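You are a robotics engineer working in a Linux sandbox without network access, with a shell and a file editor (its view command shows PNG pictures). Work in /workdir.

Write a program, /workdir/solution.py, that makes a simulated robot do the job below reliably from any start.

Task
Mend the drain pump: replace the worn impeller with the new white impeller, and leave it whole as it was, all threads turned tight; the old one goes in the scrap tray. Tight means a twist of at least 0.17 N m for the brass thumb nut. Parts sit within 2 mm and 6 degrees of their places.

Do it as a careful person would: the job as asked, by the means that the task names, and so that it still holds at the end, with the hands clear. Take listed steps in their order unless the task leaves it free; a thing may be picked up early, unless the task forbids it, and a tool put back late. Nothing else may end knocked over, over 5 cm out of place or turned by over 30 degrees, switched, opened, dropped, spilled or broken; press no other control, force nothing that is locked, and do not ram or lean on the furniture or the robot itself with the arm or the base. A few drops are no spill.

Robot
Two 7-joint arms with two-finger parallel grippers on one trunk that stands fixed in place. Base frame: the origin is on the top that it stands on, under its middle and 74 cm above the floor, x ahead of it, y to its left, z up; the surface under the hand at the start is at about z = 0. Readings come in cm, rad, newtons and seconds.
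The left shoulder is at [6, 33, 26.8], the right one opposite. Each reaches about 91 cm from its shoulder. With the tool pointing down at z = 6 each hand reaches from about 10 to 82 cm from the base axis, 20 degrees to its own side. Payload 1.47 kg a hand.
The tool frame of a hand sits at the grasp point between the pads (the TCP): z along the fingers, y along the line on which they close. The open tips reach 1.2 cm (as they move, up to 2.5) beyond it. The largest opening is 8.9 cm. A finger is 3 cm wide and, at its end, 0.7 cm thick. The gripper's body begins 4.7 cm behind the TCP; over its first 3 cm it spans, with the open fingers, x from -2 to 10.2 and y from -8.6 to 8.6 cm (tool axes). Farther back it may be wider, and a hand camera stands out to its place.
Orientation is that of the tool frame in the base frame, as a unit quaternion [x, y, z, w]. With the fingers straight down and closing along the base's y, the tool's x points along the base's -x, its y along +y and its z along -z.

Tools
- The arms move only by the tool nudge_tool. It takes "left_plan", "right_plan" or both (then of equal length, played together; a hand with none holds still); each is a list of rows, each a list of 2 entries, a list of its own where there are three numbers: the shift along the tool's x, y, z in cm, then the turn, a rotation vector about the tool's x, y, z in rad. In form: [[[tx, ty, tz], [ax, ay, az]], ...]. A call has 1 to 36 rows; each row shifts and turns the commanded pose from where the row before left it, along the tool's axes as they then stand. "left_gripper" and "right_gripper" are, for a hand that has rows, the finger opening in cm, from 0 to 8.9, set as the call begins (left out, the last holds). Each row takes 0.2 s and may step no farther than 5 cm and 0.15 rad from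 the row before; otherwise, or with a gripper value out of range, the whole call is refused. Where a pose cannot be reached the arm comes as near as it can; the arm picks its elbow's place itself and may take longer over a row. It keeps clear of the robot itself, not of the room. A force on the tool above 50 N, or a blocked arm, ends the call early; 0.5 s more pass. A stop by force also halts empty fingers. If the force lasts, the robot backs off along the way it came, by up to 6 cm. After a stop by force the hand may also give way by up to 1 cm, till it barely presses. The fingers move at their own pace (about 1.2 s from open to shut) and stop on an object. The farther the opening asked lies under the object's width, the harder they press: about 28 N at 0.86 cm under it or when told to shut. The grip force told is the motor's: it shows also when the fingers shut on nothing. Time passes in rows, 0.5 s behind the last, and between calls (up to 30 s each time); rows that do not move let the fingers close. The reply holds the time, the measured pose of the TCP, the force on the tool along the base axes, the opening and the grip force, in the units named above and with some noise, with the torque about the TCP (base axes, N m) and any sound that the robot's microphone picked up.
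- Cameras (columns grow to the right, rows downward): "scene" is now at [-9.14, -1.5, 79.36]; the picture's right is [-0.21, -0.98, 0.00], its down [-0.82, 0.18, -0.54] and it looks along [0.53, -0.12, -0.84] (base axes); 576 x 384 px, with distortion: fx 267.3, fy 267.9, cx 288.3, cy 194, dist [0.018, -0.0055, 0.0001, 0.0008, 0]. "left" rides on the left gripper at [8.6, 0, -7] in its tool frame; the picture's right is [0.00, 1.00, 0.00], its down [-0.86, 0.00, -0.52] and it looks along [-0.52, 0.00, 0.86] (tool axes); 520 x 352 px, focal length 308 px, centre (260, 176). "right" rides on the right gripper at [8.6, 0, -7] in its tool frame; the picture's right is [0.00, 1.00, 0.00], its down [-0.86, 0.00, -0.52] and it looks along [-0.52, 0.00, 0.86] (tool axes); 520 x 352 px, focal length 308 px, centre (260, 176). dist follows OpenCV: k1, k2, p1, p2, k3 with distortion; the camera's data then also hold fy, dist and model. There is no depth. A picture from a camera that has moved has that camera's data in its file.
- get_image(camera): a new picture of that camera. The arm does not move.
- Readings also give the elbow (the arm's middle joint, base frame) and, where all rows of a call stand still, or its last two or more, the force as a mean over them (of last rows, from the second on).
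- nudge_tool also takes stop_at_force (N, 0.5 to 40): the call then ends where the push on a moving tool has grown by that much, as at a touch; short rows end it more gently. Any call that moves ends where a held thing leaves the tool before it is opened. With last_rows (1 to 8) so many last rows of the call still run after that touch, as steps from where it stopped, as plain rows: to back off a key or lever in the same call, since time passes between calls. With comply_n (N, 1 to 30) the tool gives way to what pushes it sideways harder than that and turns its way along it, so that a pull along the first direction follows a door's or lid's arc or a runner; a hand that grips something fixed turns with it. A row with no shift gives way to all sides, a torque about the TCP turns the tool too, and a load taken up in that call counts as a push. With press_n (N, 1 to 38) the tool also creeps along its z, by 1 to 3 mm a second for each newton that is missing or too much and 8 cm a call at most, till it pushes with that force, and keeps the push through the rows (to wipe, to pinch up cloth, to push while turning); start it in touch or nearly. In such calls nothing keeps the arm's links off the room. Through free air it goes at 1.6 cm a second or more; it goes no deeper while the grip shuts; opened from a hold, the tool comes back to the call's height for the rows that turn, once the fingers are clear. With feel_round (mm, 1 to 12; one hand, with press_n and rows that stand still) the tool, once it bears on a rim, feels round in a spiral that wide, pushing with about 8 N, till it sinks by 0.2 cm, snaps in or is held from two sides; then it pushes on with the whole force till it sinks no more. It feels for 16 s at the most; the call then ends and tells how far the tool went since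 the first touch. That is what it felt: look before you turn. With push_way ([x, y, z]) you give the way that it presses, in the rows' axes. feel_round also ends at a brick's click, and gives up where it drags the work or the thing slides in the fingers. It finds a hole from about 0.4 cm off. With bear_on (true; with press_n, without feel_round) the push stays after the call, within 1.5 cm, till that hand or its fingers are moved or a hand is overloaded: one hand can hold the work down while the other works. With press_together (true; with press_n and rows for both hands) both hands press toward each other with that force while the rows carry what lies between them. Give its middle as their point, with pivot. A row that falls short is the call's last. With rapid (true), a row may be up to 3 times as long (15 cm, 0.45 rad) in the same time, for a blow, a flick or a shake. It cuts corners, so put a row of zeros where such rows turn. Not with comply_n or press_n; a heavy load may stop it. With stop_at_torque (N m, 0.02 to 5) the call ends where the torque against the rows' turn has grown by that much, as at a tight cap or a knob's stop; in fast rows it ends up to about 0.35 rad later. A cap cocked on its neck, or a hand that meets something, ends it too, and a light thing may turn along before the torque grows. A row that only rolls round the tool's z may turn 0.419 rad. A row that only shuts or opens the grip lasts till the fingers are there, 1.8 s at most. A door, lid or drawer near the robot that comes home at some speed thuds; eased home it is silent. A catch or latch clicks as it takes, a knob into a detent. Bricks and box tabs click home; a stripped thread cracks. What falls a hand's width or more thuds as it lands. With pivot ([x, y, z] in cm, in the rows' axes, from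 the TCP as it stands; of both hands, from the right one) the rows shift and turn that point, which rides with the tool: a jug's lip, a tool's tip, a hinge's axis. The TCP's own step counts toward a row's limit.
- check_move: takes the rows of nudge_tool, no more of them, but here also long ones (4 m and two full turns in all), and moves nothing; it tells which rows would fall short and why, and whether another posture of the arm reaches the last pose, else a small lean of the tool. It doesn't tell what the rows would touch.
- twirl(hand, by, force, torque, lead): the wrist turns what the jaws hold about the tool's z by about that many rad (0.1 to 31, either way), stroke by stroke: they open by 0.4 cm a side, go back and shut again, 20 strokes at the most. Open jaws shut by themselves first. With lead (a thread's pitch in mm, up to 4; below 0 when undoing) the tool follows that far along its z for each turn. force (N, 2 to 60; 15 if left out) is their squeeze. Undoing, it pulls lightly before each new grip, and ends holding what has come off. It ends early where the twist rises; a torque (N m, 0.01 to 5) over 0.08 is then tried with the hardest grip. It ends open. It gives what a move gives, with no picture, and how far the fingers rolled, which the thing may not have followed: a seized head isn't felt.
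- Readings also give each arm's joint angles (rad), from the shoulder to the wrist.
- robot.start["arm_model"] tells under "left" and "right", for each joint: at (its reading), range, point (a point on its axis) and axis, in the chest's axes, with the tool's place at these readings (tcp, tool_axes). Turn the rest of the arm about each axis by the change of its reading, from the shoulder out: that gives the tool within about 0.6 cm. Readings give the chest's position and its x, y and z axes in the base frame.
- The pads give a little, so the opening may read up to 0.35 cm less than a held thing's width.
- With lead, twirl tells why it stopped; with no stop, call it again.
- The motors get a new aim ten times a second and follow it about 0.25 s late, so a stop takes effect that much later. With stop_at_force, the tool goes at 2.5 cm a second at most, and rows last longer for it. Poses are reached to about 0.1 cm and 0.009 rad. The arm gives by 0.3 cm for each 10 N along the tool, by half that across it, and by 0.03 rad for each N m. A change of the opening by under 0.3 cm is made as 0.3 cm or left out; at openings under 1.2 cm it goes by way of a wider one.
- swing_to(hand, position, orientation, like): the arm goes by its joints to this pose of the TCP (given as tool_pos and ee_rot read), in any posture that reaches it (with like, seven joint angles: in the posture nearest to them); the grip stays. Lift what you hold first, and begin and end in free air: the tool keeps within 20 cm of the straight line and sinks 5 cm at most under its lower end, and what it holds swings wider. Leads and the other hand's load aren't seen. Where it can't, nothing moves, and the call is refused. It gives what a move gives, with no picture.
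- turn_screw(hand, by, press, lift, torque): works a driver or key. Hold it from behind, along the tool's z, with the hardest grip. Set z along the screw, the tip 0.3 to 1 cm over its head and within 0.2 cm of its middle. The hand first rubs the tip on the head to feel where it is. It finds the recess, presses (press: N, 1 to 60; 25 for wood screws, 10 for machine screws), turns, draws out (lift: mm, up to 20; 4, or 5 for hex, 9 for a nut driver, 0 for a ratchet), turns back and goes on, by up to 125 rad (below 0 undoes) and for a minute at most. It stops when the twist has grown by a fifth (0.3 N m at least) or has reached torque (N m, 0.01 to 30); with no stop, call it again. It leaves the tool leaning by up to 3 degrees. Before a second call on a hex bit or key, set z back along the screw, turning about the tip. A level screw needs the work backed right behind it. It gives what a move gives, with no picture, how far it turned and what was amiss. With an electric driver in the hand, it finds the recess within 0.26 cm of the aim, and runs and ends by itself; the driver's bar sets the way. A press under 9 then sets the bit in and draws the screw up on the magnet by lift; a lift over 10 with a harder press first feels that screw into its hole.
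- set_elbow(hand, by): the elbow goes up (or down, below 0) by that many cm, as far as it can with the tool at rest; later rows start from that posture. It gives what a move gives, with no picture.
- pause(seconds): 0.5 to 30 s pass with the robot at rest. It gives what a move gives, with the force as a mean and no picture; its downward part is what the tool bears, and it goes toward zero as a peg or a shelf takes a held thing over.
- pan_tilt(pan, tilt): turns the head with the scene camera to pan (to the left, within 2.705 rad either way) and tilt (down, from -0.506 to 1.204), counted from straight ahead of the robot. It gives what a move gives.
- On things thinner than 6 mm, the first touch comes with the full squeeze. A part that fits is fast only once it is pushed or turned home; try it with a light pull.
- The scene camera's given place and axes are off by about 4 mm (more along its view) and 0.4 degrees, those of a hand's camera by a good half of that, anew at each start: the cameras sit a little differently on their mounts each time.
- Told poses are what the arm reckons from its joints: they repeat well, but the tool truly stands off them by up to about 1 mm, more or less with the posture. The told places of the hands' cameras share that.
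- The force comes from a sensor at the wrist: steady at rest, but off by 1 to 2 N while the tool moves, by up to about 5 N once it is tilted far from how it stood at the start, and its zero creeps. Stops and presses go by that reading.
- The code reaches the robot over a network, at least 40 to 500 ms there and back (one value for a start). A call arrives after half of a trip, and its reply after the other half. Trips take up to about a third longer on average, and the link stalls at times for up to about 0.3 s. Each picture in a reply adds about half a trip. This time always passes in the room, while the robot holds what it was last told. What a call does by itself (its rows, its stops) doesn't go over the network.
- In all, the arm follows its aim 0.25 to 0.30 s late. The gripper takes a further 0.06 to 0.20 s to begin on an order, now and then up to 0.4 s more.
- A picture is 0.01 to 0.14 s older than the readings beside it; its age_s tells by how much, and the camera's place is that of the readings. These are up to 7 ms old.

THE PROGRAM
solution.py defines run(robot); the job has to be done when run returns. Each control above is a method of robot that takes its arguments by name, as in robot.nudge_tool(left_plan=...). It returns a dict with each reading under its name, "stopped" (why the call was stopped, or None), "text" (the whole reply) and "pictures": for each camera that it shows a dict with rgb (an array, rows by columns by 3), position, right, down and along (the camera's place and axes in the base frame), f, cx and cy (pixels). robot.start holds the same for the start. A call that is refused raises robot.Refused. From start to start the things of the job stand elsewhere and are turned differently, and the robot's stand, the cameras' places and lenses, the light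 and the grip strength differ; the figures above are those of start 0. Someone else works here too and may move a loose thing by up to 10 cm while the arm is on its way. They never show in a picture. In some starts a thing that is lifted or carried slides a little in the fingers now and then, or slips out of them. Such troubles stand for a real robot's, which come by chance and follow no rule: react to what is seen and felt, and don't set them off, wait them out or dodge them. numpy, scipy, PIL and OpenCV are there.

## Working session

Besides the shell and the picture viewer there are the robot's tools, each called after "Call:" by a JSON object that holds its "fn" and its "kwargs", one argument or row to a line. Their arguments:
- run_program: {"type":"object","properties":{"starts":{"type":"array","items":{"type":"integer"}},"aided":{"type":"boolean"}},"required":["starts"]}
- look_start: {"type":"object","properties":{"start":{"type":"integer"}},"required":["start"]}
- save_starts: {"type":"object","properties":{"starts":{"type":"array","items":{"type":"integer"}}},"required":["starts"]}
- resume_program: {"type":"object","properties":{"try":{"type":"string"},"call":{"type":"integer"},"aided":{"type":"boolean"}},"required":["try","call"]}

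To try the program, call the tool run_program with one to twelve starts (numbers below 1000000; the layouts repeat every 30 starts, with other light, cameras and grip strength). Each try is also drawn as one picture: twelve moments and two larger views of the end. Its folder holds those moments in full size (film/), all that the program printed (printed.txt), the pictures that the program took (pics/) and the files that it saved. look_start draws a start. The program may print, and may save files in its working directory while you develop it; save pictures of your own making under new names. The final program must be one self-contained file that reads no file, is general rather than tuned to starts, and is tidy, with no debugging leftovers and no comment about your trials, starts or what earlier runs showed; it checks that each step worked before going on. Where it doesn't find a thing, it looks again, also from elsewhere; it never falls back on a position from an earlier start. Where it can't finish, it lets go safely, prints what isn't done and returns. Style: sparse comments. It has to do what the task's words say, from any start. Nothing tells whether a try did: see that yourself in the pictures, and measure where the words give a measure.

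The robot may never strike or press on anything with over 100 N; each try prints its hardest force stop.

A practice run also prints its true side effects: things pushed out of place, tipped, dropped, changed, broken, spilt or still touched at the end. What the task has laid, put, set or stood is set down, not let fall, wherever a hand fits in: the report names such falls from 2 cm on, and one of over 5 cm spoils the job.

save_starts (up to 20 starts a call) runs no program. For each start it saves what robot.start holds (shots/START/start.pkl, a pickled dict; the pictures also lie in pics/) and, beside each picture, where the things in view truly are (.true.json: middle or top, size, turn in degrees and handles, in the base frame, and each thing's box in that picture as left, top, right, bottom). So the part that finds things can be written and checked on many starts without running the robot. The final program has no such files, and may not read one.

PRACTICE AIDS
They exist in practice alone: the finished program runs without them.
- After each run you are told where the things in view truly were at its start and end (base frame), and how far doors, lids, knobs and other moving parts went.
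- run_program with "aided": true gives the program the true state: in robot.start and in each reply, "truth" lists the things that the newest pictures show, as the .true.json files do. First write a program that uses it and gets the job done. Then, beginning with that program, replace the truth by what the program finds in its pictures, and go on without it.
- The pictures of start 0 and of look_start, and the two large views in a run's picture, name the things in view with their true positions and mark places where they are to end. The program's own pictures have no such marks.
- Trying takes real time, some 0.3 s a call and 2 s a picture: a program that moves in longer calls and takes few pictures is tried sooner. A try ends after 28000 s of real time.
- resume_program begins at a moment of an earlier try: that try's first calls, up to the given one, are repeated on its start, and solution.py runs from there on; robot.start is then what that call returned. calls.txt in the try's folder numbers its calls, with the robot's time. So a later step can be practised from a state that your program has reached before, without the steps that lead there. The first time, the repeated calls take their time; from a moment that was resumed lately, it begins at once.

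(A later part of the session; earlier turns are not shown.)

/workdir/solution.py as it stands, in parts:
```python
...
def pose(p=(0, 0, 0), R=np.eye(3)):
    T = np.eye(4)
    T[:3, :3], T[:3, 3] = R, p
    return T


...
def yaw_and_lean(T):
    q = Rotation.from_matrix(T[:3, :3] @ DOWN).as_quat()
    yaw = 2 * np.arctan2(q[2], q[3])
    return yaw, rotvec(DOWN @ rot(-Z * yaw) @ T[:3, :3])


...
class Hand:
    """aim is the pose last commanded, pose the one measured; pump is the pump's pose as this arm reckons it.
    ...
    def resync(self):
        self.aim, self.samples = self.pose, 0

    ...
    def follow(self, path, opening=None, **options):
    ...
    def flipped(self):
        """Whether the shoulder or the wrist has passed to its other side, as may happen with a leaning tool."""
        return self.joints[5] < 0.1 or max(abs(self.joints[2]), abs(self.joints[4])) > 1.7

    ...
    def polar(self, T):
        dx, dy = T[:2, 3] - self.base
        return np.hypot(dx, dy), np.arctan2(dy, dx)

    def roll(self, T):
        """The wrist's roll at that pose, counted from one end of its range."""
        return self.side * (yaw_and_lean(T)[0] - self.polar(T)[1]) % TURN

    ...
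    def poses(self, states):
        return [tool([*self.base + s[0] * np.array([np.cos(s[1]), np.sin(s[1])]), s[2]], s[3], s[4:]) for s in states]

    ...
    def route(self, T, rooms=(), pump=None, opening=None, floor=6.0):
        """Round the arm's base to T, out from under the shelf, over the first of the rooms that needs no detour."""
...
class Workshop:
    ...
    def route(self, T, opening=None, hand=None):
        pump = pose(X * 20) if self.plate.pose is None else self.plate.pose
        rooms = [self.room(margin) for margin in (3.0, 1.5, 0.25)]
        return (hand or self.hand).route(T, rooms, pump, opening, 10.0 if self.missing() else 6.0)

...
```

Call:
{"fn": "run_program", "kwargs": {
  "starts": [132,133,134,135,136,137,138,139,140,141,142,143]
}}

```text
start 132: the program ran to its end; ended at 1255 s after 298 calls; force stops 0; side effects: none; picture: runs/051_start132/film.png
truly, at the start (base frame, cm): white impeller middle [28.5, 7.6, 1.2], turned 112.0 degrees; pump housing middle [35.3, -5.0, 9.4], turned -90.0 degrees; inlet lid middle [36.8, -5.0, 13.6], turned -90.0 degrees; brass thumb nut middle [36.8, 0.4, 13.5], turned -90.0 degrees; brass thumb nut middle [36.8, -10.4, 13.5], turned -90.0 degrees; scrap tray inside top [36.5, -30.5, 0.3], turned -59.0 degrees; scrap tray middle [36.5, -30.5, 1.4], turned -59.0 degrees; leaflet middle [64.3, -2.5, 13.3], turned -80.0 degrees
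truly, at the end (base frame, cm): white impeller middle [36.8, -5.0, 7.9], turned -180.0 degrees; pump housing middle [35.3, -5.0, 9.4], turned -90.0 degrees; inlet lid middle [36.9, -5.0, 13.6], turned -90.0 degrees; brass thumb nut middle [36.8, 0.4, 13.6], turned -94.0 degrees; brass thumb nut middle [36.8, -10.4, 13.6], turned 106.0 degrees; worn impeller middle [36.9, -30.6, 1.6], turned -148.0 degrees; scrap tray inside top [36.5, -30.5, 0.3], turned -59.0 degrees

start 133: the program ran to its end; ended at 1071 s after 274 calls; force stops 0; side effects: none; picture: runs/051_start133/film.png
truly, at the start (base frame, cm): white impeller middle [25.5, 8.4, 1.2], turned 21.0 degrees; pump housing middle [35.3, -5.0, 9.4], turned -90.0 degrees; inlet lid middle [36.8, -5.0, 13.6], turned -90.0 degrees; brass thumb nut middle [36.8, 0.4, 13.5], turned -90.0 degrees; brass thumb nut middle [36.8, -10.4, 13.5], turned -90.0 degrees; scrap tray inside top [36.5, -37.0, 0.3], turned -109.0 degrees; scrap tray middle [36.5, -37.0, 1.4], turned -109.0 degrees; leaflet middle [61.6, -0.8, 13.3], turned -79.0 degrees
truly, at the end (base frame, cm): pump housing middle [35.4, -4.9, 9.4], turned -90.0 degrees; inlet lid middle [36.9, -4.9, 13.6], turned -90.0 degrees; brass thumb nut middle [36.8, 0.4, 13.6], turned -126.0 degrees; brass thumb nut middle [36.8, -10.4, 13.6], turned -4.0 degrees; worn impeller middle [37.1, -36.9, 1.6], turned -152.0 degrees; scrap tray inside top [36.5, -37.0, 0.3], turned -109.0 degrees

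start 134: the program ran to its end; ended at 1229 s after 293 calls; force stops 0; side effects: none; picture: runs/051_start134/film.png
truly, at the start (base frame, cm): white impeller middle [24.4, 18.6, 1.2], turned -100.0 degrees; pump housing middle [35.3, 0.0, 9.4], turned -90.0 degrees; inlet lid middle [36.8, 0.0, 13.6], turned -90.0 degrees; brass thumb nut middle [36.8, 5.4, 13.5], turned -90.0 degrees; brass thumb nut middle [36.8, -5.4, 13.5], turned -90.0 degrees; scrap tray inside top [32.4, -23.4, 0.3], turned -122.0 degrees; leaflet middle [60.3, -9.3, 13.3], turned -87.0 degrees; scrap tray middle [32.4, -23.4, 1.4], turned -122.0 degrees
truly, at the end (base frame, cm): pump housing middle [35.4, 0.0, 9.4], turned -90.0 degrees; inlet lid middle [36.9, 0.0, 13.6], turned -90.0 degrees; brass thumb nut middle [36.8, 5.4, 13.6], turned -39.0 degrees; brass thumb nut middle [36.8, -5.4, 13.6], turned 19.0 degrees; worn impeller middle [32.4, -23.6, 1.6], turned -123.0 degrees; scrap tray inside top [32.4, -23.4, 0.3], turned -122.0 degrees

start 135: the program ran to its end; ended at 1283 s after 338 calls; force stops 0; side effects: none; picture: runs/051_start135/film.png
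truly, at the start (base frame, cm): white impeller middle [11.9, 14.3, 1.2], turned -126.0 degrees; pump housing middle [20.3, 0.0, 9.4], turned -90.0 degrees; inlet lid middle [21.8, 0.0, 13.6], turned -90.0 degrees; brass thumb nut middle [21.8, 5.4, 13.5], turned -90.0 degrees; brass thumb nut middle [21.8, -5.4, 13.5], turned -90.0 degrees; scrap tray inside top [32.4, -30.9, 0.3], turned -115.0 degrees; leaflet middle [45.7, 0.0, 13.3], turned -88.0 degrees; scrap tray middle [32.4, -30.9, 1.4], turned -115.0 degrees
truly, at the end (base frame, cm): white impeller middle [21.8, 0.0, 7.9], turned 0.0 degrees; pump housing middle [20.4, 0.0, 9.4], turned -90.0 degrees; inlet lid middle [21.8, 0.1, 13.6], turned -90.0 degrees; brass thumb nut middle [21.8, 5.4, 13.6], turned -130.0 degrees; brass thumb nut middle [21.8, -5.4, 13.6], turned -107.0 degrees; worn impeller middle [33.0, -30.8, 1.6], turned -159.0 degrees; scrap tray inside top [32.4, -30.9, 0.3], turned -115.0 degrees
Trying again: the white impeller is not where it was.

start 136: the program ran to its end; ended at 1145 s after 289 calls; force stops 0; side effects: none; picture: runs/051_start136/film.png
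truly, at the start (base frame, cm): white impeller middle [41.3, 17.8, 1.2], turned 157.0 degrees; pump housing middle [35.3, 5.0, 9.4], turned -90.0 degrees; inlet lid middle [36.8, 5.0, 13.6], turned -90.0 degrees; brass thumb nut middle [36.8, 10.4, 13.5], turned -90.0 degrees; brass thumb nut middle [36.8, -0.4, 13.5], turned -90.0 degrees; scrap tray inside top [28.1, -25.6, 0.3], turned -126.0 degrees; leaflet middle [57.5, -6.9, 13.3], turned -95.0 degrees; scrap tray middle [28.1, -25.6, 1.4], turned -126.0 degrees
truly, at the end (base frame, cm): pump housing middle [35.3, 5.0, 9.4], turned -90.0 degrees; inlet lid middle [36.9, 5.1, 13.6], turned -90.0 degrees; brass thumb nut middle [36.8, 10.4, 13.6], turned 38.0 degrees; brass thumb nut middle [36.8, -0.4, 13.6], turned -72.0 degrees; worn impeller middle [28.3, -25.5, 1.6], turned -125.0 degrees; scrap tray inside top [28.1, -25.6, 0.3], turned -126.0 degrees

start 137: the program ran to its end; ended at 1095 s after 271 calls; force stops 0; side effects: none; picture: runs/051_start137/film.png
truly, at the start (base frame, cm): white impeller middle [26.7, 4.6, 1.2], turned -110.0 degrees; pump housing middle [35.3, -5.0, 9.4], turned -90.0 degrees; inlet lid middle [36.8, -5.0, 13.6], turned -90.0 degrees; brass thumb nut middle [36.8, 0.4, 13.5], turned -90.0 degrees; brass thumb nut middle [36.8, -10.4, 13.5], turned -90.0 degrees; scrap tray inside top [32.0, -29.3, 0.3], turned -109.0 degrees; leaflet middle [57.9, -10.6, 13.3], turned -97.0 degrees; scrap tray middle [32.0, -29.3, 1.4], turned -109.0 degrees
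truly, at the end (base frame, cm): pump housing middle [35.3, -5.0, 9.4], turned -90.0 degrees; inlet lid middle [36.7, -5.0, 13.6], turned -90.0 degrees; brass thumb nut middle [36.8, 0.4, 13.6], turned -47.0 degrees; brass thumb nut middle [36.8, -10.4, 13.6], turned 135.0 degrees; worn impeller middle [32.2, -29.1, 1.6], turned -109.0 degrees; scrap tray inside top [32.0, -29.3, 0.3], turned -109.0 degrees

start 138: the program ran to its end; ended at 1122 s after 295 calls; force stops 0; side effects: none; picture: runs/051_start138/film.png
truly, at the start (base frame, cm): white impeller middle [21.6, 13.3, 1.2], turned 48.0 degrees; pump housing middle [30.3, 5.0, 9.4], turned -90.0 degrees; inlet lid middle [31.8, 5.0, 13.6], turned -90.0 degrees; brass thumb nut middle [31.8, 10.4, 13.5], turned -90.0 degrees; brass thumb nut middle [31.8, -0.4, 13.5], turned -90.0 degrees; scrap tray inside top [24.0, -23.7, 0.3], turned -80.0 degrees; leaflet middle [53.5, 14.1, 13.3], turned -99.0 degrees; scrap tray middle [24.0, -23.7, 1.4], turned -80.0 degrees
truly, at the end (base frame, cm): pump housing middle [30.4, 4.9, 9.4], turned -90.0 degrees; inlet lid middle [31.8, 4.9, 13.6], turned -90.0 degrees; brass thumb nut middle [31.8, 10.4, 13.6], turned -121.0 degrees; brass thumb nut middle [31.8, -0.4, 13.6], turned -49.0 degrees; worn impeller middle [24.7, -23.1, 1.6], turned -127.0 degrees; scrap tray inside top [24.0, -23.7, 0.3], turned -80.0 degrees

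start 139: the program ran to its end; ended at 1165 s after 299 calls; force stops 0; side effects: none; picture: runs/051_start139/film.png
truly, at the start (base frame, cm): white impeller middle [22.8, 12.8, 1.2], turned 178.0 degrees; pump housing middle [30.3, -10.0, 9.4], turned -90.0 degrees; inlet lid middle [31.8, -10.0, 13.6], turned -90.0 degrees; brass thumb nut middle [31.8, -4.6, 13.5], turned -90.0 degrees; brass thumb nut middle [31.8, -15.4, 13.5], turned -90.0 degrees; worn impeller middle [31.8, -10.0, 8.0], turned -90.0 degrees; scrap tray inside top [33.8, -47.1, 0.3], turned -91.0 degrees; leaflet middle [49.6, 0.9, 13.3], turned -80.0 degrees; scrap tray middle [33.8, -47.1, 1.4], turned -91.0 degrees
truly, at the end (base frame, cm): pump housing middle [30.4, -10.1, 9.4], turned -90.0 degrees; inlet lid middle [31.9, -10.0, 13.6], turned -90.0 degrees; brass thumb nut middle [31.8, -4.6, 13.6], turned -103.0 degrees; brass thumb nut middle [31.8, -15.4, 13.6], turned -61.0 degrees; worn impeller middle [34.2, -46.8, 1.6], turned -136.0 degrees; scrap tray inside top [33.8, -47.1, 0.3], turned -91.0 degrees; scrap tray middle [33.8, -47.1, 1.4], turned -91.0 degrees

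start 140: the program ran to its end; ended at 1426 s after 380 calls; force stops 0; side effects: none; picture: runs/051_start140/film.png
truly, at the start (base frame, cm): white impeller middle [35.1, 24.9, 1.2], turned 17.0 degrees; pump housing middle [30.3, -5.0, 9.4], turned -90.0 degrees; inlet lid middle [31.8, -5.0, 13.6], turned -90.0 degrees; brass thumb nut middle [31.8, 0.4, 13.5], turned -90.0 degrees; brass thumb nut middle [31.8, -10.4, 13.5], turned -90.0 degrees; scrap tray inside top [24.4, -43.3, 0.3], turned -77.0 degrees; leaflet middle [52.7, -11.3, 13.3], turned -94.0 degrees
truly, at the end (base frame, cm): pump housing middle [30.4, -5.0, 9.4], turned -90.0 degrees; inlet lid middle [31.8, -4.9, 13.6], turned -90.0 degrees; brass thumb nut middle [31.8, 0.4, 13.6], turned -91.0 degrees; brass thumb nut middle [31.8, -10.4, 13.6], turned -103.0 degrees; worn impeller middle [24.9, -43.4, 1.6], turned 149.0 degrees; scrap tray inside top [24.5, -43.3, 0.3], turned -77.0 degrees; scrap tray middle [24.5, -43.3, 1.4], turned -77.0 degrees
Trying again: the housing slipped out of the fingers.
Trying again: the housing may not stand upright yet.
Trying again: the left arm refused a move.
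Trying again: the left arm refused a move.

start 141: the program ran to its end; ended at 1218 s after 332 calls; force stops 0; side effects: none; picture: runs/051_start141/film.png
truly, at the start (base frame, cm): white impeller middle [47.4, 29.8, 1.2], turned -45.0 degrees; pump housing middle [30.3, 5.0, 9.4], turned -90.0 degrees; inlet lid middle [31.8, 5.0, 13.6], turned -90.0 degrees; brass thumb nut middle [31.8, 10.4, 13.5], turned -90.0 degrees; brass thumb nut middle [31.8, -0.4, 13.5], turned -90.0 degrees; scrap tray inside top [22.2, -25.6, 0.3], turned -71.0 degrees; leaflet middle [54.2, -3.1, 13.3], turned -82.0 degrees; scrap tray middle [22.2, -25.6, 1.4], turned -71.0 degrees
truly, at the end (base frame, cm): pump housing middle [30.4, 5.1, 9.4], turned -90.0 degrees; inlet lid middle [31.9, 5.0, 13.6], turned -90.0 degrees; brass thumb nut middle [31.8, 10.4, 13.6], turned -56.0 degrees; brass thumb nut middle [31.8, -0.4, 13.6], turned -48.0 degrees; worn impeller middle [22.6, -25.2, 1.6], turned -119.0 degrees; scrap tray inside top [22.3, -25.6, 0.3], turned -71.0 degrees
Trying again: the first thumb nut slipped out of the fingers.

start 142: the program ran to its end; ended at 1146 s after 285 calls; force stops 0; side effects: none; picture: runs/051_start142/film.png
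truly, at the start (base frame, cm): white impeller middle [30.3, 0.3, 1.2], turned -138.0 degrees; pump housing middle [35.3, -10.0, 9.4], turned -90.0 degrees; inlet lid middle [36.8, -10.0, 13.6], turned -90.0 degrees; brass thumb nut middle [36.8, -4.6, 13.5], turned -90.0 degrees; brass thumb nut middle [36.8, -15.4, 13.5], turned -90.0 degrees; scrap tray inside top [31.7, -34.3, 0.3], turned -77.0 degrees; scrap tray middle [31.7, -34.3, 1.4], turned -77.0 degrees; leaflet middle [56.1, 2.5, 13.3], turned -76.0 degrees
truly, at the end (base frame, cm): white impeller middle [36.8, -10.0, 7.9], turned 180.0 degrees; pump housing middle [35.4, -10.0, 9.4], turned -90.0 degrees; inlet lid middle [36.8, -10.0, 13.6], turned -91.0 degrees; brass thumb nut middle [36.8, -4.6, 13.6], turned 133.0 degrees; brass thumb nut middle [36.8, -15.4, 13.6], turned -102.0 degrees; worn impeller middle [31.3, -32.6, 1.6], turned -77.0 degrees; scrap tray inside top [31.7, -34.3, 0.3], turned -77.0 degrees

start 143: the program ran to its end; ended at 1213 s after 317 calls; force stops 0; side effects: none; picture: runs/051_start143/film.png
truly, at the start (base frame, cm): white impeller middle [38.5, 22.7, 1.2], turned -29.0 degrees; pump housing middle [30.3, 10.0, 9.4], turned -90.0 degrees; inlet lid middle [31.8, 10.0, 13.6], turned -90.0 degrees; brass thumb nut middle [31.8, 15.4, 13.5], turned -90.0 degrees; brass thumb nut middle [31.8, 4.6, 13.5], turned -90.0 degrees; scrap tray inside top [35.4, -26.1, 0.3], turned -61.0 degrees; leaflet middle [59.7, 1.8, 13.3], turned -95.0 degrees; scrap tray middle [35.4, -26.1, 1.4], turned -61.0 degrees
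truly, at the end (base frame, cm): white impeller middle [31.8, 10.0, 7.9], turned 0.0 degrees; pump housing middle [30.4, 10.0, 9.4], turned -90.0 degrees; inlet lid middle [31.9, 10.1, 13.6], turned -90.0 degrees; brass thumb nut middle [31.8, 15.4, 13.6], turned 32.0 degrees; brass thumb nut middle [31.8, 4.6, 13.6], turned 152.0 degrees; worn impeller middle [35.7, -26.0, 1.6], turned -150.0 degrees; scrap tray inside top [35.4, -26.1, 0.3], turned -61.0 degrees
Trying again: the housing slipped out of the fingers.
```

```bash
cd /workdir && grep -n -i "refus" runs/051_start140/calls.txt | cut -c1-600; grep -n "refused a move" -B25 -A22 src/c_hand.py | head -120; head -c 1200 runs/051_start140/calls.txt
```

```text
140-    def __init__(self, robot, name):
141-        self.robot, self.name = robot, name
142-        self.side = 1 if name == 'left' else -1
143-        self.base = np.array([6.0, 33.0 * self.side])
144-        self.pump = self.load = self.held = None
145-        self.sure = False
146-        self.read(robot.start)
147-        self.resync()
148-        self.mount = inv(self.pose) @ View(robot.start['pictures'][name]).camera
149-
150-    def read(self, reply):
151-        self.pose = pose(reply[self.name + '_tool_pos'], Rotation.from_quat(reply[self.name + '_ee_rot']).as_matrix())
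152-        self.width = reply[self.name + '_gripper_width']
153-        self.squeezing = reply[self.name + '_grasp_force'] > 5
154-        self.force = np.array(reply[self.name + '_force'])
155-        self.joints = reply[self.name + '_joint angles']
156-
157-    def resync(self):
158-        self.aim, self.samples = self.pose, 0
159-
160-    def call(self, control, **arguments):
161-        try:
162-            reply = getattr(self.robot, control)(**arguments)
163-        except self.robot.Refused:
164-            self.resync()
165:            raise Mishap(f'the {self.name} arm refused a move')
166-        self.read(reply)
167-        stopped = reply['stopped'] or ''
168-        if stopped or control != 'nudge_tool' or 'press_n' in arguments:
169-            self.resync()
170-        if self.load and ('left the tool' in stopped or self.width < 1.0):
171-            part, self.load = self.load, None
172-            part.lose(self.pose)
173-            self.resync()
174-            raise Mishap(f'the {part.name} slipped out of the fingers')
175-        return stopped
176-
177-    def rows(self, path):
178-        steps = [inv(A) @ B for A, B in zip([self.aim, *path], path)]
179-        return [[step[:3, 3].tolist(), rotvec(step[:3, :3]).tolist()] for step in steps]
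180-
181-    def follow(self, path, opening=None, **options):
182-        if opening is not None:
183-            options[self.name + '_gripper'] = float(opening)
184-        for first in range(0, len(path), 36):
185-            piece = path[first:first + 36]
186-            rows, self.aim = self.rows(piece), piece[-1]
187-            stopped = self.call('nudge_tool', **{self.name + '_plan': rows}, **options)
1 4.8 s nudge_tool
2 6.3 s set_elbow
3 10.8 s nudge_tool
4 12.4 s pan_tilt
5 12.8 s get_image
6 14.9 s set_elbow
7 21.0 s nudge_tool
8 21.4 s get_image
9 25.0 s nudge_tool
10 25.4 s get_image
11 29.1 s nudge_tool
12 29.4 s get_image
13 33.1 s nudge_tool
14 33.5 s get_image
15 41.7 s nudge_tool
16 43.1 s pan_tilt
17 43.5 s get_image
18 45.6 s set_elbow
19 49.8 s nudge_tool
20 50.2 s get_image
21 53.9 s nudge_tool
22 54.3 s get_image
23 58.0 s nudge_tool
24 58.4 s get_image
25 60.0 s set_elbow
26 63.4 s nudge_tool
27 63.7 s get_image
28 68.9 s check_move
29 70.5 s set_elbow
30 73.3 s nudge_tool
31 73.8 s get_image
32 75.4 s nudge_tool
33 77.9 s nudge_tool
34 78.3 s get_image
35 150.6 s twirl
36 151.8 s nudge_tool
37 152.2 s get_image
38 153.5 s nudge_tool
39 216.0 s twirl
40 217.2 s nudge_tool
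41 217.6 s get_image
42 219.0 s nudge_tool
43 282.2 s twirl
44 283.3 s nudge_tool
45 283.8 s get_image
46 285.2 s nudge_tool
47 287.0 s nudge_tool
48 289.2 s nudge_tool
49 290.9 s nudge_tool
50 291.3 s get_image
51 293.3 s check_move
52 297.1 s nudge_tool
53 297.4 s get_image
54 299.3 s nudge_tool
55 299.7 s get_image
56 302.5 s nudge_tool
57 303.9 s nudge_tool
58 307.3 s nudge_tool
59 307.7 s 
```

View /workdir/runs/051_start140/film.png

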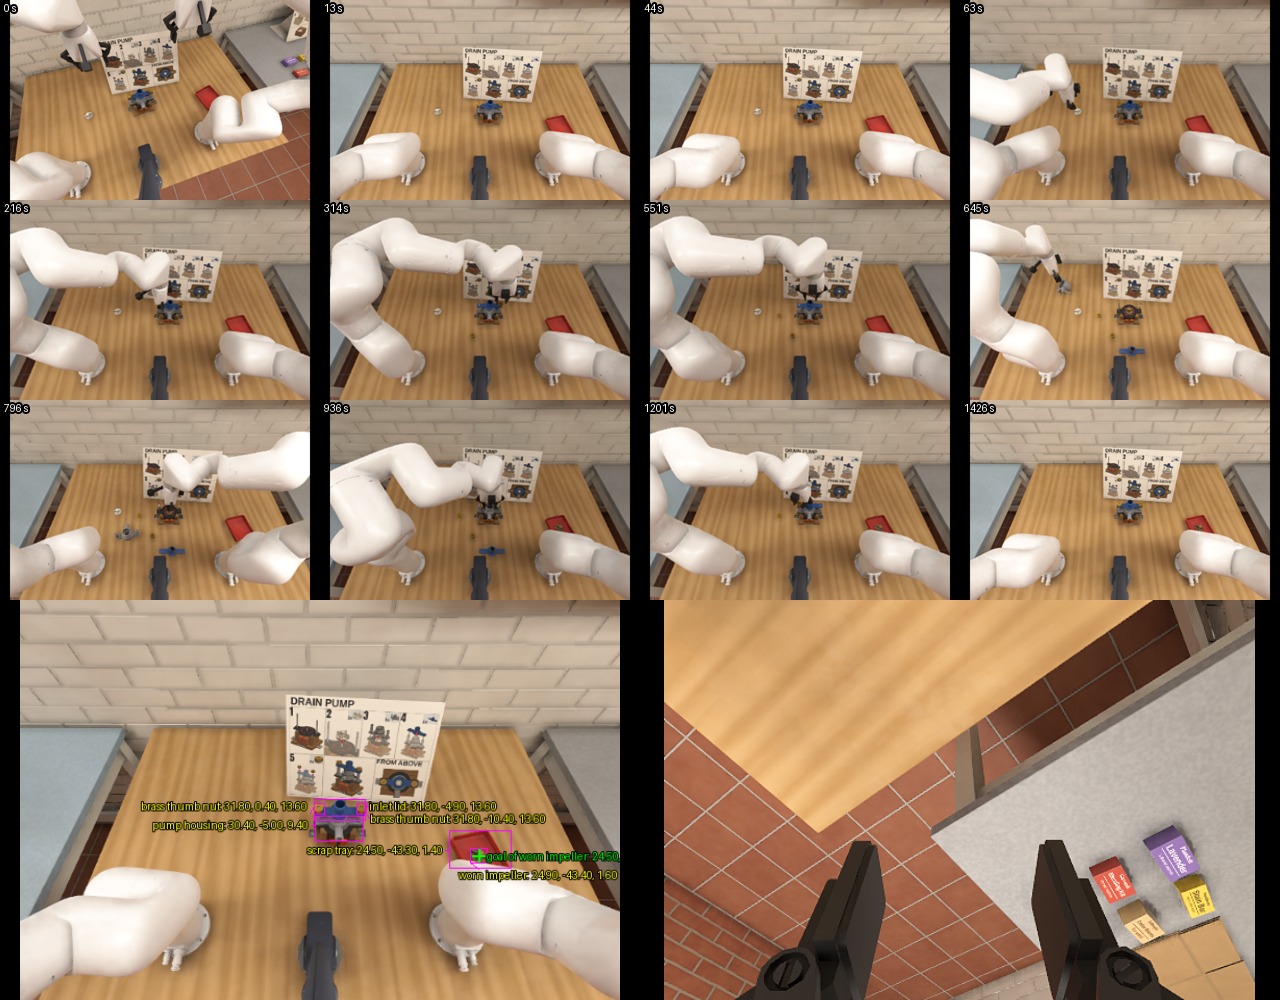

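```bash
cd /workdir && sed -n 186,340p src/c_hand.py; awk '$2>585 && $2<790' runs/051_start140/calls.txt | tr '\n' ';'
```

```text
            rows, self.aim = self.rows(piece), piece[-1]
            stopped = self.call('nudge_tool', **{self.name + '_plan': rows}, **options)
            if stopped:
                return stopped
        return ''

    def glide(self, path, opening=None):
        """Follow a path through free air. Its end shows where the commanded pose truly stands."""
        stopped = self.follow(path, opening)
        shift, turn = difference(self.aim, self.pose)
        if stopped or norm(shift) > 2.5 or norm(turn) > 0.2:
            self.resync()
            raise Mishap(f'the {self.name} arm did not get to its goal')
        self.samples = min(self.samples + 1, 5) if norm(shift) < 0.2 else 1
        self.aim = nudged(self.aim, shift / self.samples, turn / self.samples)

    def raise_elbow(self):
        """An elbow that hangs to one side winds the shoulder up to its limit as the arm stretches."""
        if abs(np.sin(self.joints[1]) * np.sin(self.joints[2])) > 0.25 and slant(self.pose) < 0.3:
            self.call('set_elbow', hand=self.name, by=20)

    def flipped(self):
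        """Whether the shoulder or the wrist has passed to its other side, as may happen with a leaning tool."""
        return self.joints[5] < 0.1 or max(abs(self.joints[2]), abs(self.joints[4])) > 1.7

    def unflip(self, radius, bearing, height):
        T = self.poses([[radius, bearing, height, bearing + np.pi, 0, 0, 0]])[0]
        self.call('swing_to', hand=self.name, position=T[:3, 3].tolist(),
                  orientation=Rotation.from_matrix(T[:3, :3]).as_quat().tolist(),
                  like=[float(-self.side * bearing), -0.3, 0, 2.0, 0, 1.5, 0])

    def go(self, T, step=2.0, opening=None):
        self.glide(between(self.aim, T, step), opening)

    def touch(self, T, force, step=0.4):
        """Move towards T and tell whether a push of that force ended the move."""
        stopped = self.follow(between(self.aim, T, step), stop_at_force=force)
        if distance(self.aim, self.pose) > 1.0:
            self.resync()
        return bool(stopped)

    def push(self, force):
        """Push down, harder step by step. The arm drifts sideways under load, which is steered out."""
        goal = self.force + Z * force
        for _ in range(20):
            miss = self.force - goal
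            step = np.clip(miss * [0.03, 0.03, 0.035], -0.25, 0.25)
            if norm(miss) < 1.5 or self.follow([nudged(self.aim, step)]):
                return

    def grip(self, opening):
        self.follow([self.aim], opening)

    def release(self):
        part, self.load = self.load, None
        part.pose = self.pose @ self.held
        self.grip(self.width + PLAY)

    def look(self):
        view = View(self.robot.get_image(camera=self.name)['pictures'][self.name])
        view.tool, view.camera = self.pose, self.pose @ self.mount
        view.screens = [(fingers(self.width), self.pose)]
        return view

    def bulk(self, opening=None):
        """Points on the gripper and its load, in the tool frame."""
        points = gripper_points(round(max(self.width, opening or 0), 1))
        return np.vstack([points, move(self.held, self.load.points)]) if self.load else points

    def polar(self, T):
        dx, dy = T[:2, 3] - self.base
        return np.hypot(dx, dy), np.arctan2(dy, dx)

    def roll(self, T):
        """The wrist's roll at that pose, counted from one end of its range."""
        return self.side * (yaw_and_lean(T)[0] - self.polar(T)[1]) % TURN

    def strain(self, T):
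        """0 for a pose that the arm takes with ease, 1 at the limits of its reach or wrist."""
        wrist, roll = backed(T, 24), self.roll(T)
        radius, to_other_arm = self.polar(wrist)[0], norm(wrist[:2, 3] - self.base * [1, -1])
        outward = T[:2, 2] @ (T[:2, 3] - self.base) / self.polar(T)[0]
        return max(0, (30 - radius) / 10, (radius - 60) / 15, (29 - to_other_arm) / 6,
                   (0.9 - roll) / 0.6, (roll - 4.8) / 0.8, (outward - 0.1) / 0.55)

    def state(self, T):
        """A pose as radius and bearing from the arm's base, height, yaw within the wrist's range, and lean."""
        radius, bearing = self.polar(T)
        return np.r_[radius, bearing, T[2, 3], bearing + self.side * self.roll(T), yaw_and_lean(T)[1]]

    def poses(self, states):
        return [tool([*self.base + s[0] * np.array([np.cos(s[1]), np.sin(s[1])]), s[2]], s[3], s[4:]) for s in states]

    @staticmethod
    def through(stops):
        states = [stops[0]]
        for a, b in zip(stops, stops[1:]):
            d = b - a
            steps = max(norm([d[0], max(a[0], b[0]) * d[1], d[2]]) / 3.5, (abs(d[3]) + norm(d[4:])) / 0.13)
            states += list(np.linspace(a, b, int(np.ceil(steps - 0.01)) + 1)[1:])
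        return np.array(states)

    def route(self, T, rooms=(), pump=None, opening=None, floor=6.0):
        """Round the arm's base to T, out from under the shelf, over the first of the rooms that needs no detour."""
        a, b = self.state(self.aim), self.state(T)
        if not self.flipped():
            wound = self.side * (self.joints[6] + np.pi - self.joints[0] - self.joints[2])
            a[3] = wound + wrap(a[3] - wound)
        if not rooms or norm((T - self.aim)[:2, 3]) < 1.5 and norm(b[3:] - a[3:]) < 0.3:
            return self.poses(self.through([a, b])[1:]) or [T]
        bulk, options = self.bulk(opening), []
        wrist = bulk[bulk[:, 2] < -29]
        for radius, share in [(99, 0)] + [(r, s) for r in (44, 37, 30) for s in (0, 0.2, 0.4)]:
            stops = a + np.outer([0, share, 1 - share, 1], b - a)
            stops[1:3, 0] = np.minimum(stops[1:3, 0], radius)
            states = self.through(stops)
            clouds = [move(A, bulk) for A in self.poses(states)]
            apart = np.maximum(abs(np.subtract.outer(*[np.arange(len(states))] * 2)) - 1, 0)
            for rank, room in enumerate(rooms):
                least = states[:, 2] - [room.clearance(P, floor) for P in clouds]
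                lifted = states.copy()
                lifted[:, 2] = np.maximum(states[:, 2], (least - 2.5 * apart).max(1))
                path = self.poses(self.through([a, *lifted, b])[1:])
                overhung = sum(SHELF.holds(move(inv(pump) @ A, wrist)).any() for A in path)
                options.append((len(path) + 6 * rank + 30 * overhung, path))
        return min(options, key=lambda option: option[0])[1]

    def can_follow(self, path):
        coarse = [path[i] for i in np.unique(np.linspace(0, len(path) - 1, 30).astype(int))]
        reply = self.robot.check_move(**{self.name + '_plan': self.rows(coarse)})
        return reply['text'].startswith('every row is in reach')

113 585.8 s nudge_tool;114 586.2 s get_image;115 588.8 s nudge_tool;116 595.6 s nudge_tool;117 596.2 s get_image;118 598.7 s check_move;119 603.2 s nudge_tool;120 606.6 s nudge_tool;121 608.1 s nudge_tool;122 608.6 s get_image;123 612.3 s nudge_tool;124 612.8 s get_image;125 616.5 s nudge_tool;126 616.9 s get_image;127 620.6 s nudge_tool;128 620.9 s get_image;129 623.5 s nudge_tool;130 623.9 s get_image;131 627.6 s nudge_tool;132 628.0 s get_image;133 631.8 s nudge_tool;134 632.1 s get_image;135 635.9 s nudge_tool;136 636.3 s get_image;137 645.2 s check_move;138 647.2 s nudge_tool;139 647.6 s get_image;140 649.2 s nudge_tool;141 651.7 s nudge_tool;142 652.2 s get_image;143 654.3 s nudge_tool;144 658.0 s nudge_tool;145 658.5 s get_image;146 660.9 s check_move;147 669.0 s nudge_tool;148 670.3 s nudge_tool;149 670.7 s get_image;150 672.5 s nudge_tool;151 672.9 s get_image;152 675.9 s nudge_tool;153 677.4 s nudge_tool;154 680.7 s nudge_tool;155 684.0 s nudge_tool;156 689.6 s nudge_tool;157 690.0 s get_image;158 693.6 s nudge_tool;159 694.0 s get_image;160 697.8 s nudge_tool;161 698.1 s get_image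;162 701.9 s nudge_tool;163 702.2 s get_image;164 704.6 s nudge_tool;165 704.9 s get_image;166 708.6 s nudge_tool;167 709.0 s get_image;168 712.7 s nudge_tool;169 713.0 s get_image;170 716.8 s nudge_tool;171 717.2 s get_image;172 727.1 s check_move;173 731.1 s nudge_tool;174 731.5 s get_image;175 733.2 s nudge_tool;176 735.7 s nudge_tool;177 736.0 s get_image;178 738.4 s nudge_tool;179 741.0 s nudge_tool;180 741.4 s get_image;181 743.5 s check_move;182 749.5 s nudge_tool;183 750.0 s get_image;184 751.8 s nudge_tool;185 752.2 s get_image;186 755.0 s nudge_tool;187 756.5 s nudge_tool;188 759.8 s nudge_tool;189 760.2 s get_image;190 766.7 s nudge_tool;191 768.3 s set_elbow;192 773.6 s nudge_tool;193 774.0 s get_image;194 777.7 s nudge_tool;195 778.1 s get_image;196 781.8 s nudge_tool;197 782.2 s get_image;198 783.9 s set_elbow;199 787.3 s nudge_tool;200 787.7 s get_image;201 788.8 s check_move;
```

```bash
cd /workdir && sed -n 1,139p src/c_hand.py; cat src/z_debug.py | head -90
```

```text
# Things and the room

PLAY = 1.2  # the fingers open this much wider than what they are to grip


class Thing:
    """colours are those that may show on it. pose is None while it is lost; last is where it was before."""

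    def __init__(self, name, shape, colours, place=None):
        self.name, self.shape, self.colours = name, shape, colours.split()
        self.pose, self.last, self.seated = place, None, False

    def lose(self, last):
        self.pose, self.last, self.seated = None, last[:3, 3], False


class Part(Thing):
    """A part of the pump: seat is its place in the pump's frame; it looks the same again after a turn by period.

    bands are where it can be gripped, each as middle, width and number of closing directions round its axis.
    The usual grip is on the first, from above, with the fingertips depth past it."""
    PAD_SPOTS = [(0, 1.2, 0), (0, 0.55, 0.2)] + [(s * x, depth, cost) for s in (-1, 1)
                                                 for x, depth, cost in ((0.7, 0.5, 0.5), (1.15, 0.35, 1.0))]
    LEANS = np.array([(x, y, 0) for x in np.arange(-2, 3) * 0.33 for y in np.arange(-21, 22) * 0.05])
    DIRECTIONS = cKDTree(sphere(4000))

    def __init__(self, name, shape, colours, seat, period, bands, depth):
        super().__init__(name, shape, colours)
        self.colour, self.seat, self.period, self.bands = self.colours[0], pose(seat), period, bands
        self.band, self.width, _ = bands[0]
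        self.reach, self.opening = self.band[2] - depth + fingertip(self.width), self.width + PLAY
        self.points = shape.surface(0.6)
        self.centre = self.points.mean(0)
        self.radius = norm(self.points - self.centre, axis=1).max()
        self.rests, self.rest_tilts = self.topple()

    def topple(self):
        """For each direction that may point down as the part is let go: the one that then ends up pointing down,
        and the greatest tilt at rest that it or its neighbours lead to."""
        D = self.DIRECTIONS.data
        heights, near = ((self.shape.corners - self.centre) @ D.T).max(0), self.DIRECTIONS.query(D, 19)[1]
        downhill = near[np.arange(len(D)), heights[near].argmin(1)]
        for _ in range(7):
            downhill = downhill[downhill]
        return D[downhill], np.arccos(-D[downhill, 2])[near].max(1)

    def settled(self, T):
        """The pose turned about the part's centre into the way it would come to rest."""
        down = T[:3, :3] @ self.rests[self.DIRECTIONS.query(-T[2, :3])[1]]
        return nudged(T @ pose(self.centre), 0 * Z, swing(down, -Z)) @ pose(-self.centre)

    def grips(self, T):
        """The usual grips, each as tool pose, width and cost."""
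        turns = 8 if self.shape is NUT else 4
        return [(T @ tool(Z * self.reach, TURN * k / turns), self.width, 0) for k in range(turns)]

    def closings(self, T):
        """The lines along which the fingers may close on the part, each as point, direction, width and cost."""
        axis, height, level = T[:3, 2], self.shape.height, np.cross(T[:3, 2], Z)
        out = [(Z * height / 2, y, height, 6.0) for y in (axis, -axis)]
        for point, width, turns in self.bands:
            first = level / norm(level) if turns > 4 and norm(level) > 0.1 else T[:3, 1]
            out += [(point, rot(axis * TURN * k / turns) @ first, width, 0.0) for k in range(turns)]
        return [closing for closing in out if abs(closing[1][2]) < 0.55]

    def pinches(self, T):
        """Grips for a part that has fallen over or stands in a tight place; dearer the less they can right it."""
        out = []
        for point, y, width, extra in self.closings(T):
            shut, opened, x = gripper(width + 0.3), gripper(width + PLAY), np.cross(Z, y) / norm(y[:2])
            frame = pose(move(T, point), np.c_[x, y, np.cross(x, y)])
            for lean in np.arange(-7, 8) * 0.15:
                for aside, depth, cost in self.PAD_SPOTS:
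                    grip = frame @ pose(R=rot(Y * lean)) @ pose((aside, 0, depth - fingertip(width)))
                    held = inv(grip) @ T
                    if (move(grip, shut.corners)[:, 2].min() > 0.12
                            and not any(body.holds(move(held, self.points)) for body in (shut, opened))):
                        out.append((grip, width, cost + extra + self.stance(held, width)[0]))
        return out

    def stance(self, held, width):
        """How to put the held part down so that it ends nearest to upright: cost, the tool's lean and its height."""
        leans = np.vstack([swing(-held[:3, 2], Z), self.LEANS])
        down = Rotation.from_rotvec(leans).inv().apply(Z)
        own = down @ held[:3, :3]
        tips, body = (s.corners @ down.T for s in (fingers(width), gripper(width + PLAY)))
        foot = (move(held, self.shape.corners) @ down.T).max(0)
        height = np.maximum(foot, tips.max(0))
        fall = height - down @ move(held, self.centre) - self.centre[2]
        cost = (4 * self.rest_tilts[self.DIRECTIONS.query(own)[1]] + 2 * np.arccos(np.clip(-own[:, 2], -1, 1))
                + 2 * (height - foot) + 0.7 * np.maximum(fall, 0) + 0.5 * norm(leans, axis=1) ** 2
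                + 50 * (body[len(tips):].max(0) > height - 0.8))
        best = cost.argmin()
        return cost[best], leans[best], height[best]


class Room:
    """Maps of how high and how low the things over the table reach, with margins around and above them."""
    CELL, CORNER, SIZE = 0.25, np.array([-20.0, -85.0]), (680, 440)

    def __init__(self, items, around, above):
        solids = [move(T, solid.corners) for shape, T in items for solid in shape.solids]
        disc = cv2.getStructuringElement(cv2.MORPH_ELLIPSE, (2 * int(round(around / self.CELL)) + 1,) * 2)

        def farthest(way, empty):
            heights = np.full(self.SIZE, empty, np.float32)
            for P in sorted(solids, key=lambda P: (way * P[:, 2]).max()):
                cv2.fillConvexPoly(heights, cv2.convexHull(self.cells(P)), float((way * P[:, 2]).max() + above))
            return way * cv2.dilate(heights, disc)

        self.top, self.bottom = farthest(1, 0), farthest(-1, -FAR)

    def cells(self, P):
        cells = np.round((P[:, :2] - self.CORNER) / self.CELL)
        return np.clip(cells, 0, np.array(self.SIZE[::-1]) - 1).astype(np.int32)

    def ground(self):
        """The map's cells as points."""
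        row, column = np.indices(self.SIZE)
        return np.dstack([self.CORNER[0] + column * self.CELL, self.CORNER[1] + row * self.CELL, self.top])

    def clearance(self, P, floor=0.0):
        column, row = self.cells(P).T
        return (P[:, 2] - np.maximum(self.top[row, column], floor)).min()

    def admits(self, P):
        """Whether all the points lie in free air, which may be under an overhang."""
        (column, row), z = self.cells(P).T, P[:, 2]
        return ((z > self.top[row, column] - 0.05) | (z > 0) & (z < self.bottom[row, column])).all()


# An arm

class Hand:
    """aim is the pose last commanded, pose the one measured; pump is the pump's pose as this arm reckons it.

    held is the load's pose in the tool frame; sure tells whether the last look bore it out."""



# ---- development tracing ----
import time as _time, pickle as _pickle, traceback as _tb
_DROPS = set()   # practice only: (name of the part, kind of carry) to let fall once
_NDROPS = 0
_LIMIT = 2800
_S = dict(n=0, truth={}, t=0, job=None, carries=Counter(), drop=None)
def _f(a, d=2): return np.round(np.asarray(a, float), d).tolist()
def _pose(T):
    if T is None: return None
    return f'{_f(T[:3,3])} yaw {np.degrees(np.arctan2(T[1,0],T[0,0])):.1f} tilt {np.degrees(tilt(T)):.1f}'
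class _Abort(Exception): pass
class _Robot:
    def __init__(self, r): self.r = r; self.start = r.start; self.Refused = r.Refused
    def __getattr__(self, name):
        def f(**kw):
            if _S['t'] > _LIMIT: raise _Abort()
            rep = getattr(self.r, name)(**kw); _S['n'] += 1; _S['t'] = rep.get('time_s', _S['t'])
            if 'truth' in rep: _S['truth'] = rep['truth']
            h = kw.get('hand') or ('left' if 'left_plan' in kw else 'right' if 'right_plan' in kw else None)
            o = {k: v for k, v in kw.items() if 'plan' not in k and k != 'hand'}
            if name == 'check_move':
                if not rep['text'].startswith('every'): print(f"#{_S['n']} check_move {h}", rep['text'][:300].replace('\n', ' | '))
            elif h:
                T = pose(rep[h + '_tool_pos'], Rotation.from_quat(rep[h + '_ee_rot']).as_matrix()); y, l = yaw_and_lean(T)
                std = ('time_s', 'left_', 'right_', 'chest', 'head', 'left j', 'right j')
                extra = ' | '.join(x for x in rep['text'].split('\n') if x and not x.startswith(std))
                print(f"#{_S['n']} {name[:5]} {h[0]} n{len(kw.get(h + '_plan', []))} {o or ''} t{rep['time_s']:.0f} p{rep[h + '_tool_pos']} y{y:.2f} l{_f(l[:2])} F{rep[h + '_force']} w{rep[h + '_gripper_width']} g{rep[h + '_grasp_force']} j{_f(rep[h + '_joint angles'], 1)} {extra[:400]}")
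            else: print(f"#{_S['n']} {name} {o}")
            return rep
        return f
_NAMES = {'thumb': 'nut', 'lid': 'lid', 'housing': 'housing', 'worn': 'worn', 'white': 'white', 'tray': 'tray'}
def _true(name):
    key = next((v for k, v in _NAMES.items() if k in name), '?')
    return [(t['centre'], t.get('yaw'), t.get('tilt'), t.get('foot_top_z')) for t in _S['truth'] if key in t['name'] and 'centre' in t]
_refine = refine
def refine(views, shape, T, spread, others=(), **k):
    A, s = _refine(views, shape, T, spread, others, **k)
    if len(views) == 1: print(f'     refine {s:.2f} {_pose(A)} moved {_f(difference(T, A)[0])}')
    return A, s
_adjust = adjust
def adjust(scene, spread, *a):
    x, s = _adjust(scene, spread, *a)
    if len(x) > 6: print('     adjust %.2f' % s, _f(x, 3))
    return x, s
def _trace(name):
    g = getattr(Job, name)
    def f(self, *a, **k):
        _S['job'] = self
        part = next((p for p in a if isinstance(p, Thing)), None); c0 = _time.process_time()
        if name not in ('check_hold', 'recognise', 'clues', 'identify', 'choose_grip'): print(f'== {name} {part.name if part else ""} t{_S["t"]:.0f}')
        if name in ('park', 'fit', 'scrap'):
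            if (part.name, name) in _DROPS: _DROPS.remove((part.name, name)); _S['drop'] = part
        try: r = g(self, *a, **k)
        except Mishap as e:
            if not getattr(e, 'shown', 0): print(f'!! {name}: {e}', _true(part.name) if part else ''); e.shown = 1
            raise
        cpu = f'cpu {_time.process_time() - c0:.1f}'
        if name == 'check_hold':
            h = self.hand; print('   held', h.sure, _f(h.held[:3, 3]), _f(rotvec(DOWN @ h.held[:3, :3]), 3), _pose(h.pose @ h.held), _true(h.load.name))
        if name == 'recognise': print('   recognised', part.name, _pose(part.pose), _true(part.name))
        if name == 'clues': print('   clues', part.name, _f(r, 1), _true(part.name), cpu)
        if name == 'identify': print('   identify', part.name, r, _pose(part.pose), part.seated, _true(part.name), cpu)
        if name == 'choose_grip' and r: print('   grip', self.hand.name, _f(r[0][:3, 3]), _f(np.r_[yaw_and_lean(r[0])]), r[1], cpu)
        if name in ('set_down', 'check_seat'): print('   now', _pose(part.pose), _true(part.name))
        return r
    setattr(Job, name, f)
for _n in 'survey calibrate find find_tray clues identify recognise choose_grip drag fetch unscrew check_hold park set_down scrap fit push_home tighten check_seat withdraw'.split(): _trace(_n)
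_glide = Hand.glide
def _g(self, path, opening=None):
    if _S['drop'] is not None and self.load is _S['drop'] and len(path) > 3:
        _S['drop'] = None; w = self.width
        _glide(self, path[:max(1, int(len(path) * np.random.default_rng(int(_S['t'] * 1000)).uniform(0.1, 1)))])
        part, self.load = self.load, None; print('!! PRACTICE DROP', part.name)
        self.grip(w + 1.0); self.grip(0); part.lose(self.pose)
        raise Mishap(f'the {part.name} was dropped for practice')
    return _glide(self, path, opening)
Hand.glide = _g
_look = Hand.look; _V = []
def _l(self):
    v = _look(self); j = _S['job']
    _V.append(dict(n=_S['n'], hand=self.name, tool=v.tool, camera=v.camera, width=self.width, load=self.load and self.load.name, held=self.held, things={t.name: t.pose for t in j.things}, seated=[p.name for p in j.parts if p.seated], truth=_S['truth']))
    return v
Hand.look = _l
_run = run
_MEASURE = False
def _measure(robot):
    job = _S['job']; hand = job.hand
    for nut in job.nuts:
```

```bash
cd /workdir && awk '$2>790 && $2<1010' runs/051_start140/calls.txt | tr '\n' ';'; echo; grep -c swing_to runs/05[01]_*/calls.txt | grep -v ':0'; ls runs/051_start140/pics | head -5; ls runs/051_start140/pics | wc -l; cat runs/051_start140/pics/$(ls runs/051_start140/pics | grep json | sed -n 40p); sed -n 90,140p src/z_debug.py
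```

```text
202 790.5 s set_elbow;203 795.8 s nudge_tool;204 796.2 s get_image;205 797.8 s nudge_tool;206 800.3 s nudge_tool;207 800.7 s get_image;208 803.3 s nudge_tool;209 806.5 s nudge_tool;210 806.9 s get_image;211 807.8 s check_move;212 812.2 s nudge_tool;213 812.5 s get_image;214 813.4 s check_move;215 815.8 s nudge_tool;216 816.3 s get_image;217 818.5 s nudge_tool;218 818.8 s get_image;219 821.6 s nudge_tool;220 823.2 s nudge_tool;221 826.6 s nudge_tool;222 827.0 s get_image;223 828.0 s check_move;224 835.5 s nudge_tool;225 835.8 s get_image;226 837.4 s nudge_tool;227 839.9 s nudge_tool;228 840.3 s get_image;229 842.9 s nudge_tool;230 845.4 s nudge_tool;231 846.7 s set_elbow;232 847.1 s get_image;233 851.8 s nudge_tool;234 852.2 s get_image;235 853.9 s nudge_tool;236 856.5 s nudge_tool;237 858.7 s nudge_tool;238 860.2 s nudge_tool;239 863.1 s nudge_tool;240 864.8 s nudge_tool;241 866.0 s nudge_tool;242 868.7 s nudge_tool;243 869.8 s nudge_tool;244 870.9 s nudge_tool;245 872.1 s nudge_tool;246 873.2 s nudge_tool;247 874.3 s nudge_tool;248 875.5 s nudge_tool;249 876.6 s nudge_tool;250 877.7 s nudge_tool;251 878.8 s nudge_tool;252 879.9 s nudge_tool;253 881.1 s nudge_tool;254 882.3 s nudge_tool;255 883.4 s nudge_tool;256 884.6 s nudge_tool;257 885.8 s nudge_tool;258 886.9 s nudge_tool;259 888.0 s nudge_tool;260 889.2 s nudge_tool;261 891.2 s nudge_tool;262 893.1 s nudge_tool;263 896.5 s nudge_tool;264 896.8 s get_image;265 902.5 s nudge_tool;266 903.2 s check_move;267 904.6 s set_elbow;268 909.7 s nudge_tool;269 910.1 s get_image;270 911.7 s nudge_tool;271 914.3 s nudge_tool;272 914.6 s get_image;273 917.1 s nudge_tool;274 919.9 s nudge_tool;275 920.2 s get_image;276 926.5 s nudge_tool;277 926.9 s get_image;278 928.5 s nudge_tool;279 936.2 s nudge_tool;280 937.8 s nudge_tool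;281 941.1 s nudge_tool;282 941.5 s get_image;283 942.4 s check_move;284 943.7 s set_elbow;285 946.5 s nudge_tool;286 946.8 s get_image;287 948.4 s nudge_tool;288 950.9 s nudge_tool;289 951.4 s get_image;290 953.3 s nudge_tool;291 955.9 s nudge_tool;292 959.4 s nudge_tool;293 960.9 s nudge_tool;294 962.5 s nudge_tool;295 966.6 s swing_to;296 967.0 s get_image;297 969.9 s nudge_tool;298 970.3 s get_image;299 971.9 s nudge_tool;300 976.1 s nudge_tool;301 977.7 s nudge_tool;302 981.0 s nudge_tool;303 981.4 s get_image;304 982.5 s check_move;305 988.6 s nudge_tool;306 989.0 s get_image;307 990.7 s nudge_tool;308 993.2 s nudge_tool;309 993.6 s get_image;310 995.5 s nudge_tool;311 998.0 s nudge_tool;312 998.4 s get_image;313 1001.5 s nudge_tool;314 1002.0 s get_image;315 1003.5 s nudge_tool;316 1006.1 s nudge_tool;317 1007.6 s nudge_tool;318 1008.8 s nudge_tool;319 1009.4 s get_image;
runs/051_start140/calls.txt:1
000_left.json
000_left.png
000_right.json
000_right.png
000_scene.json
222
{"position": [40.31, -4.9, 28.53], "right": [0.0067, -1.0, 0.006], "down": [-0.8553, -0.0027, 0.518], "along": [-0.5179, -0.0086, -0.8553], "f": 307.5, "cx": 260.0, "cy": 176.0, "age_s": 0.033}    for nut in job.nuts:
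        seat = job.plate.pose @ nut.seat
        T = tool(move(seat, Z * nut.reach), hand.polar(seat)[1] + hand.side * np.pi)
        job.travel(raised(T, 5), nut.opening); hand.go(T, 1.0); hand.grip(0)
        def twist(): return robot.pause(seconds=0.6)[hand.name + '_torque'][2]
        zero = twist(); out = []
        for k in range(22):
            hand.follow([nudged(hand.aim, 0 * Z, Z * 0.012)]); out.append(round(zero - twist(), 2))
        print('TORQUE', nut.name, 'peak', max(out), ' '.join(map(str, out)))
        hand.grip(nut.opening); hand.go(raised(hand.aim, 6))
def run(robot):
    import io, contextlib
    buf = io.StringIO(); t0 = _time.process_time()
    carries = [(p, k) for p in ('first thumb nut', 'second thumb nut', 'lid', 'housing') for k in ('park', 'fit')] + [('worn impeller', 'scrap'), ('white impeller', 'fit')]
    rng = np.random.default_rng(int(np.asarray(next(iter(robot.start['pictures'].values()))['rgb']).sum()))
    _DROPS.update(carries[k] for k in rng.permutation(10)[:_NDROPS])
    try:
        with contextlib.redirect_stdout(buf):
            _run(_Robot(robot))
            if _MEASURE: _measure(robot)
    except _Abort:
        print('PRACTICE TIME LIMIT')
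    except Exception:
        buf.write(_tb.format_exc()); print(_tb.format_exc()[-700:])
    text = buf.getvalue(); open('trace.txt', 'w').write(text); _pickle.dump(_V, open('views.pkl', 'wb'))
    L = [l[:260].replace('Trying again: ', '') for l in text.split('\n') if l.startswith(('Trying', 'Stopped', 'The arm', 'TORQUE'))]
    print('\n'.join(L[:8] + L[8:][-2:]))
    print('cpu %.0f' % (_time.process_time() - t0))
```

```bash
cd /workdir && cp solution.py old/clean_051.py && cat old/clean_051.py > solution.py && cat >> solution.py <<'EOF'


def run(robot):
    hand = Hand(robot, 'left')
    print('start', np.round(hand.pose[:3, 3], 2), hand.joints, hand.flipped(), hand.width)
    print([ (j['range']) for j in robot.start['arm_model']['left']['joints']] if 'arm_model' in robot.start and 'joints' in robot.start['arm_model']['left'] else robot.start.get('arm_model'))
    for k in range(4):
        place = [38.0, np.clip(hand.polar(hand.aim)[1], -0.8, 0.8), 38.0]
        radius, bearing, height = place
        T = hand.poses([[radius, bearing, height, bearing + np.pi, 0, 0, 0]])[0]
        print('at', np.round(hand.pose[:3, 3], 2), 'yaw', yaw_and_lean(hand.pose)[0], hand.joints, 'goal', np.round(T[:3, 3], 2), bearing + np.pi)
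        try:
            r = robot.swing_to(hand='left', position=T[:3, 3].tolist(), orientation=Rotation.from_matrix(T[:3, :3]).as_quat().tolist(),
                           like=[float(-hand.side * bearing), -0.3, 0, 2.0, 0, 1.5, 0])
            print('ok', r['left_joint angles'])
            break
        except robot.Refused as e:
            print('refused:', e)
        T = hand.poses([[*place, place[1] + hand.side * hand.roll(hand.aim), 0, 0, 0]])[0]
        hand.follow(hand.route(T)); hand.resync()
EOF
```

```text
(no output)
```

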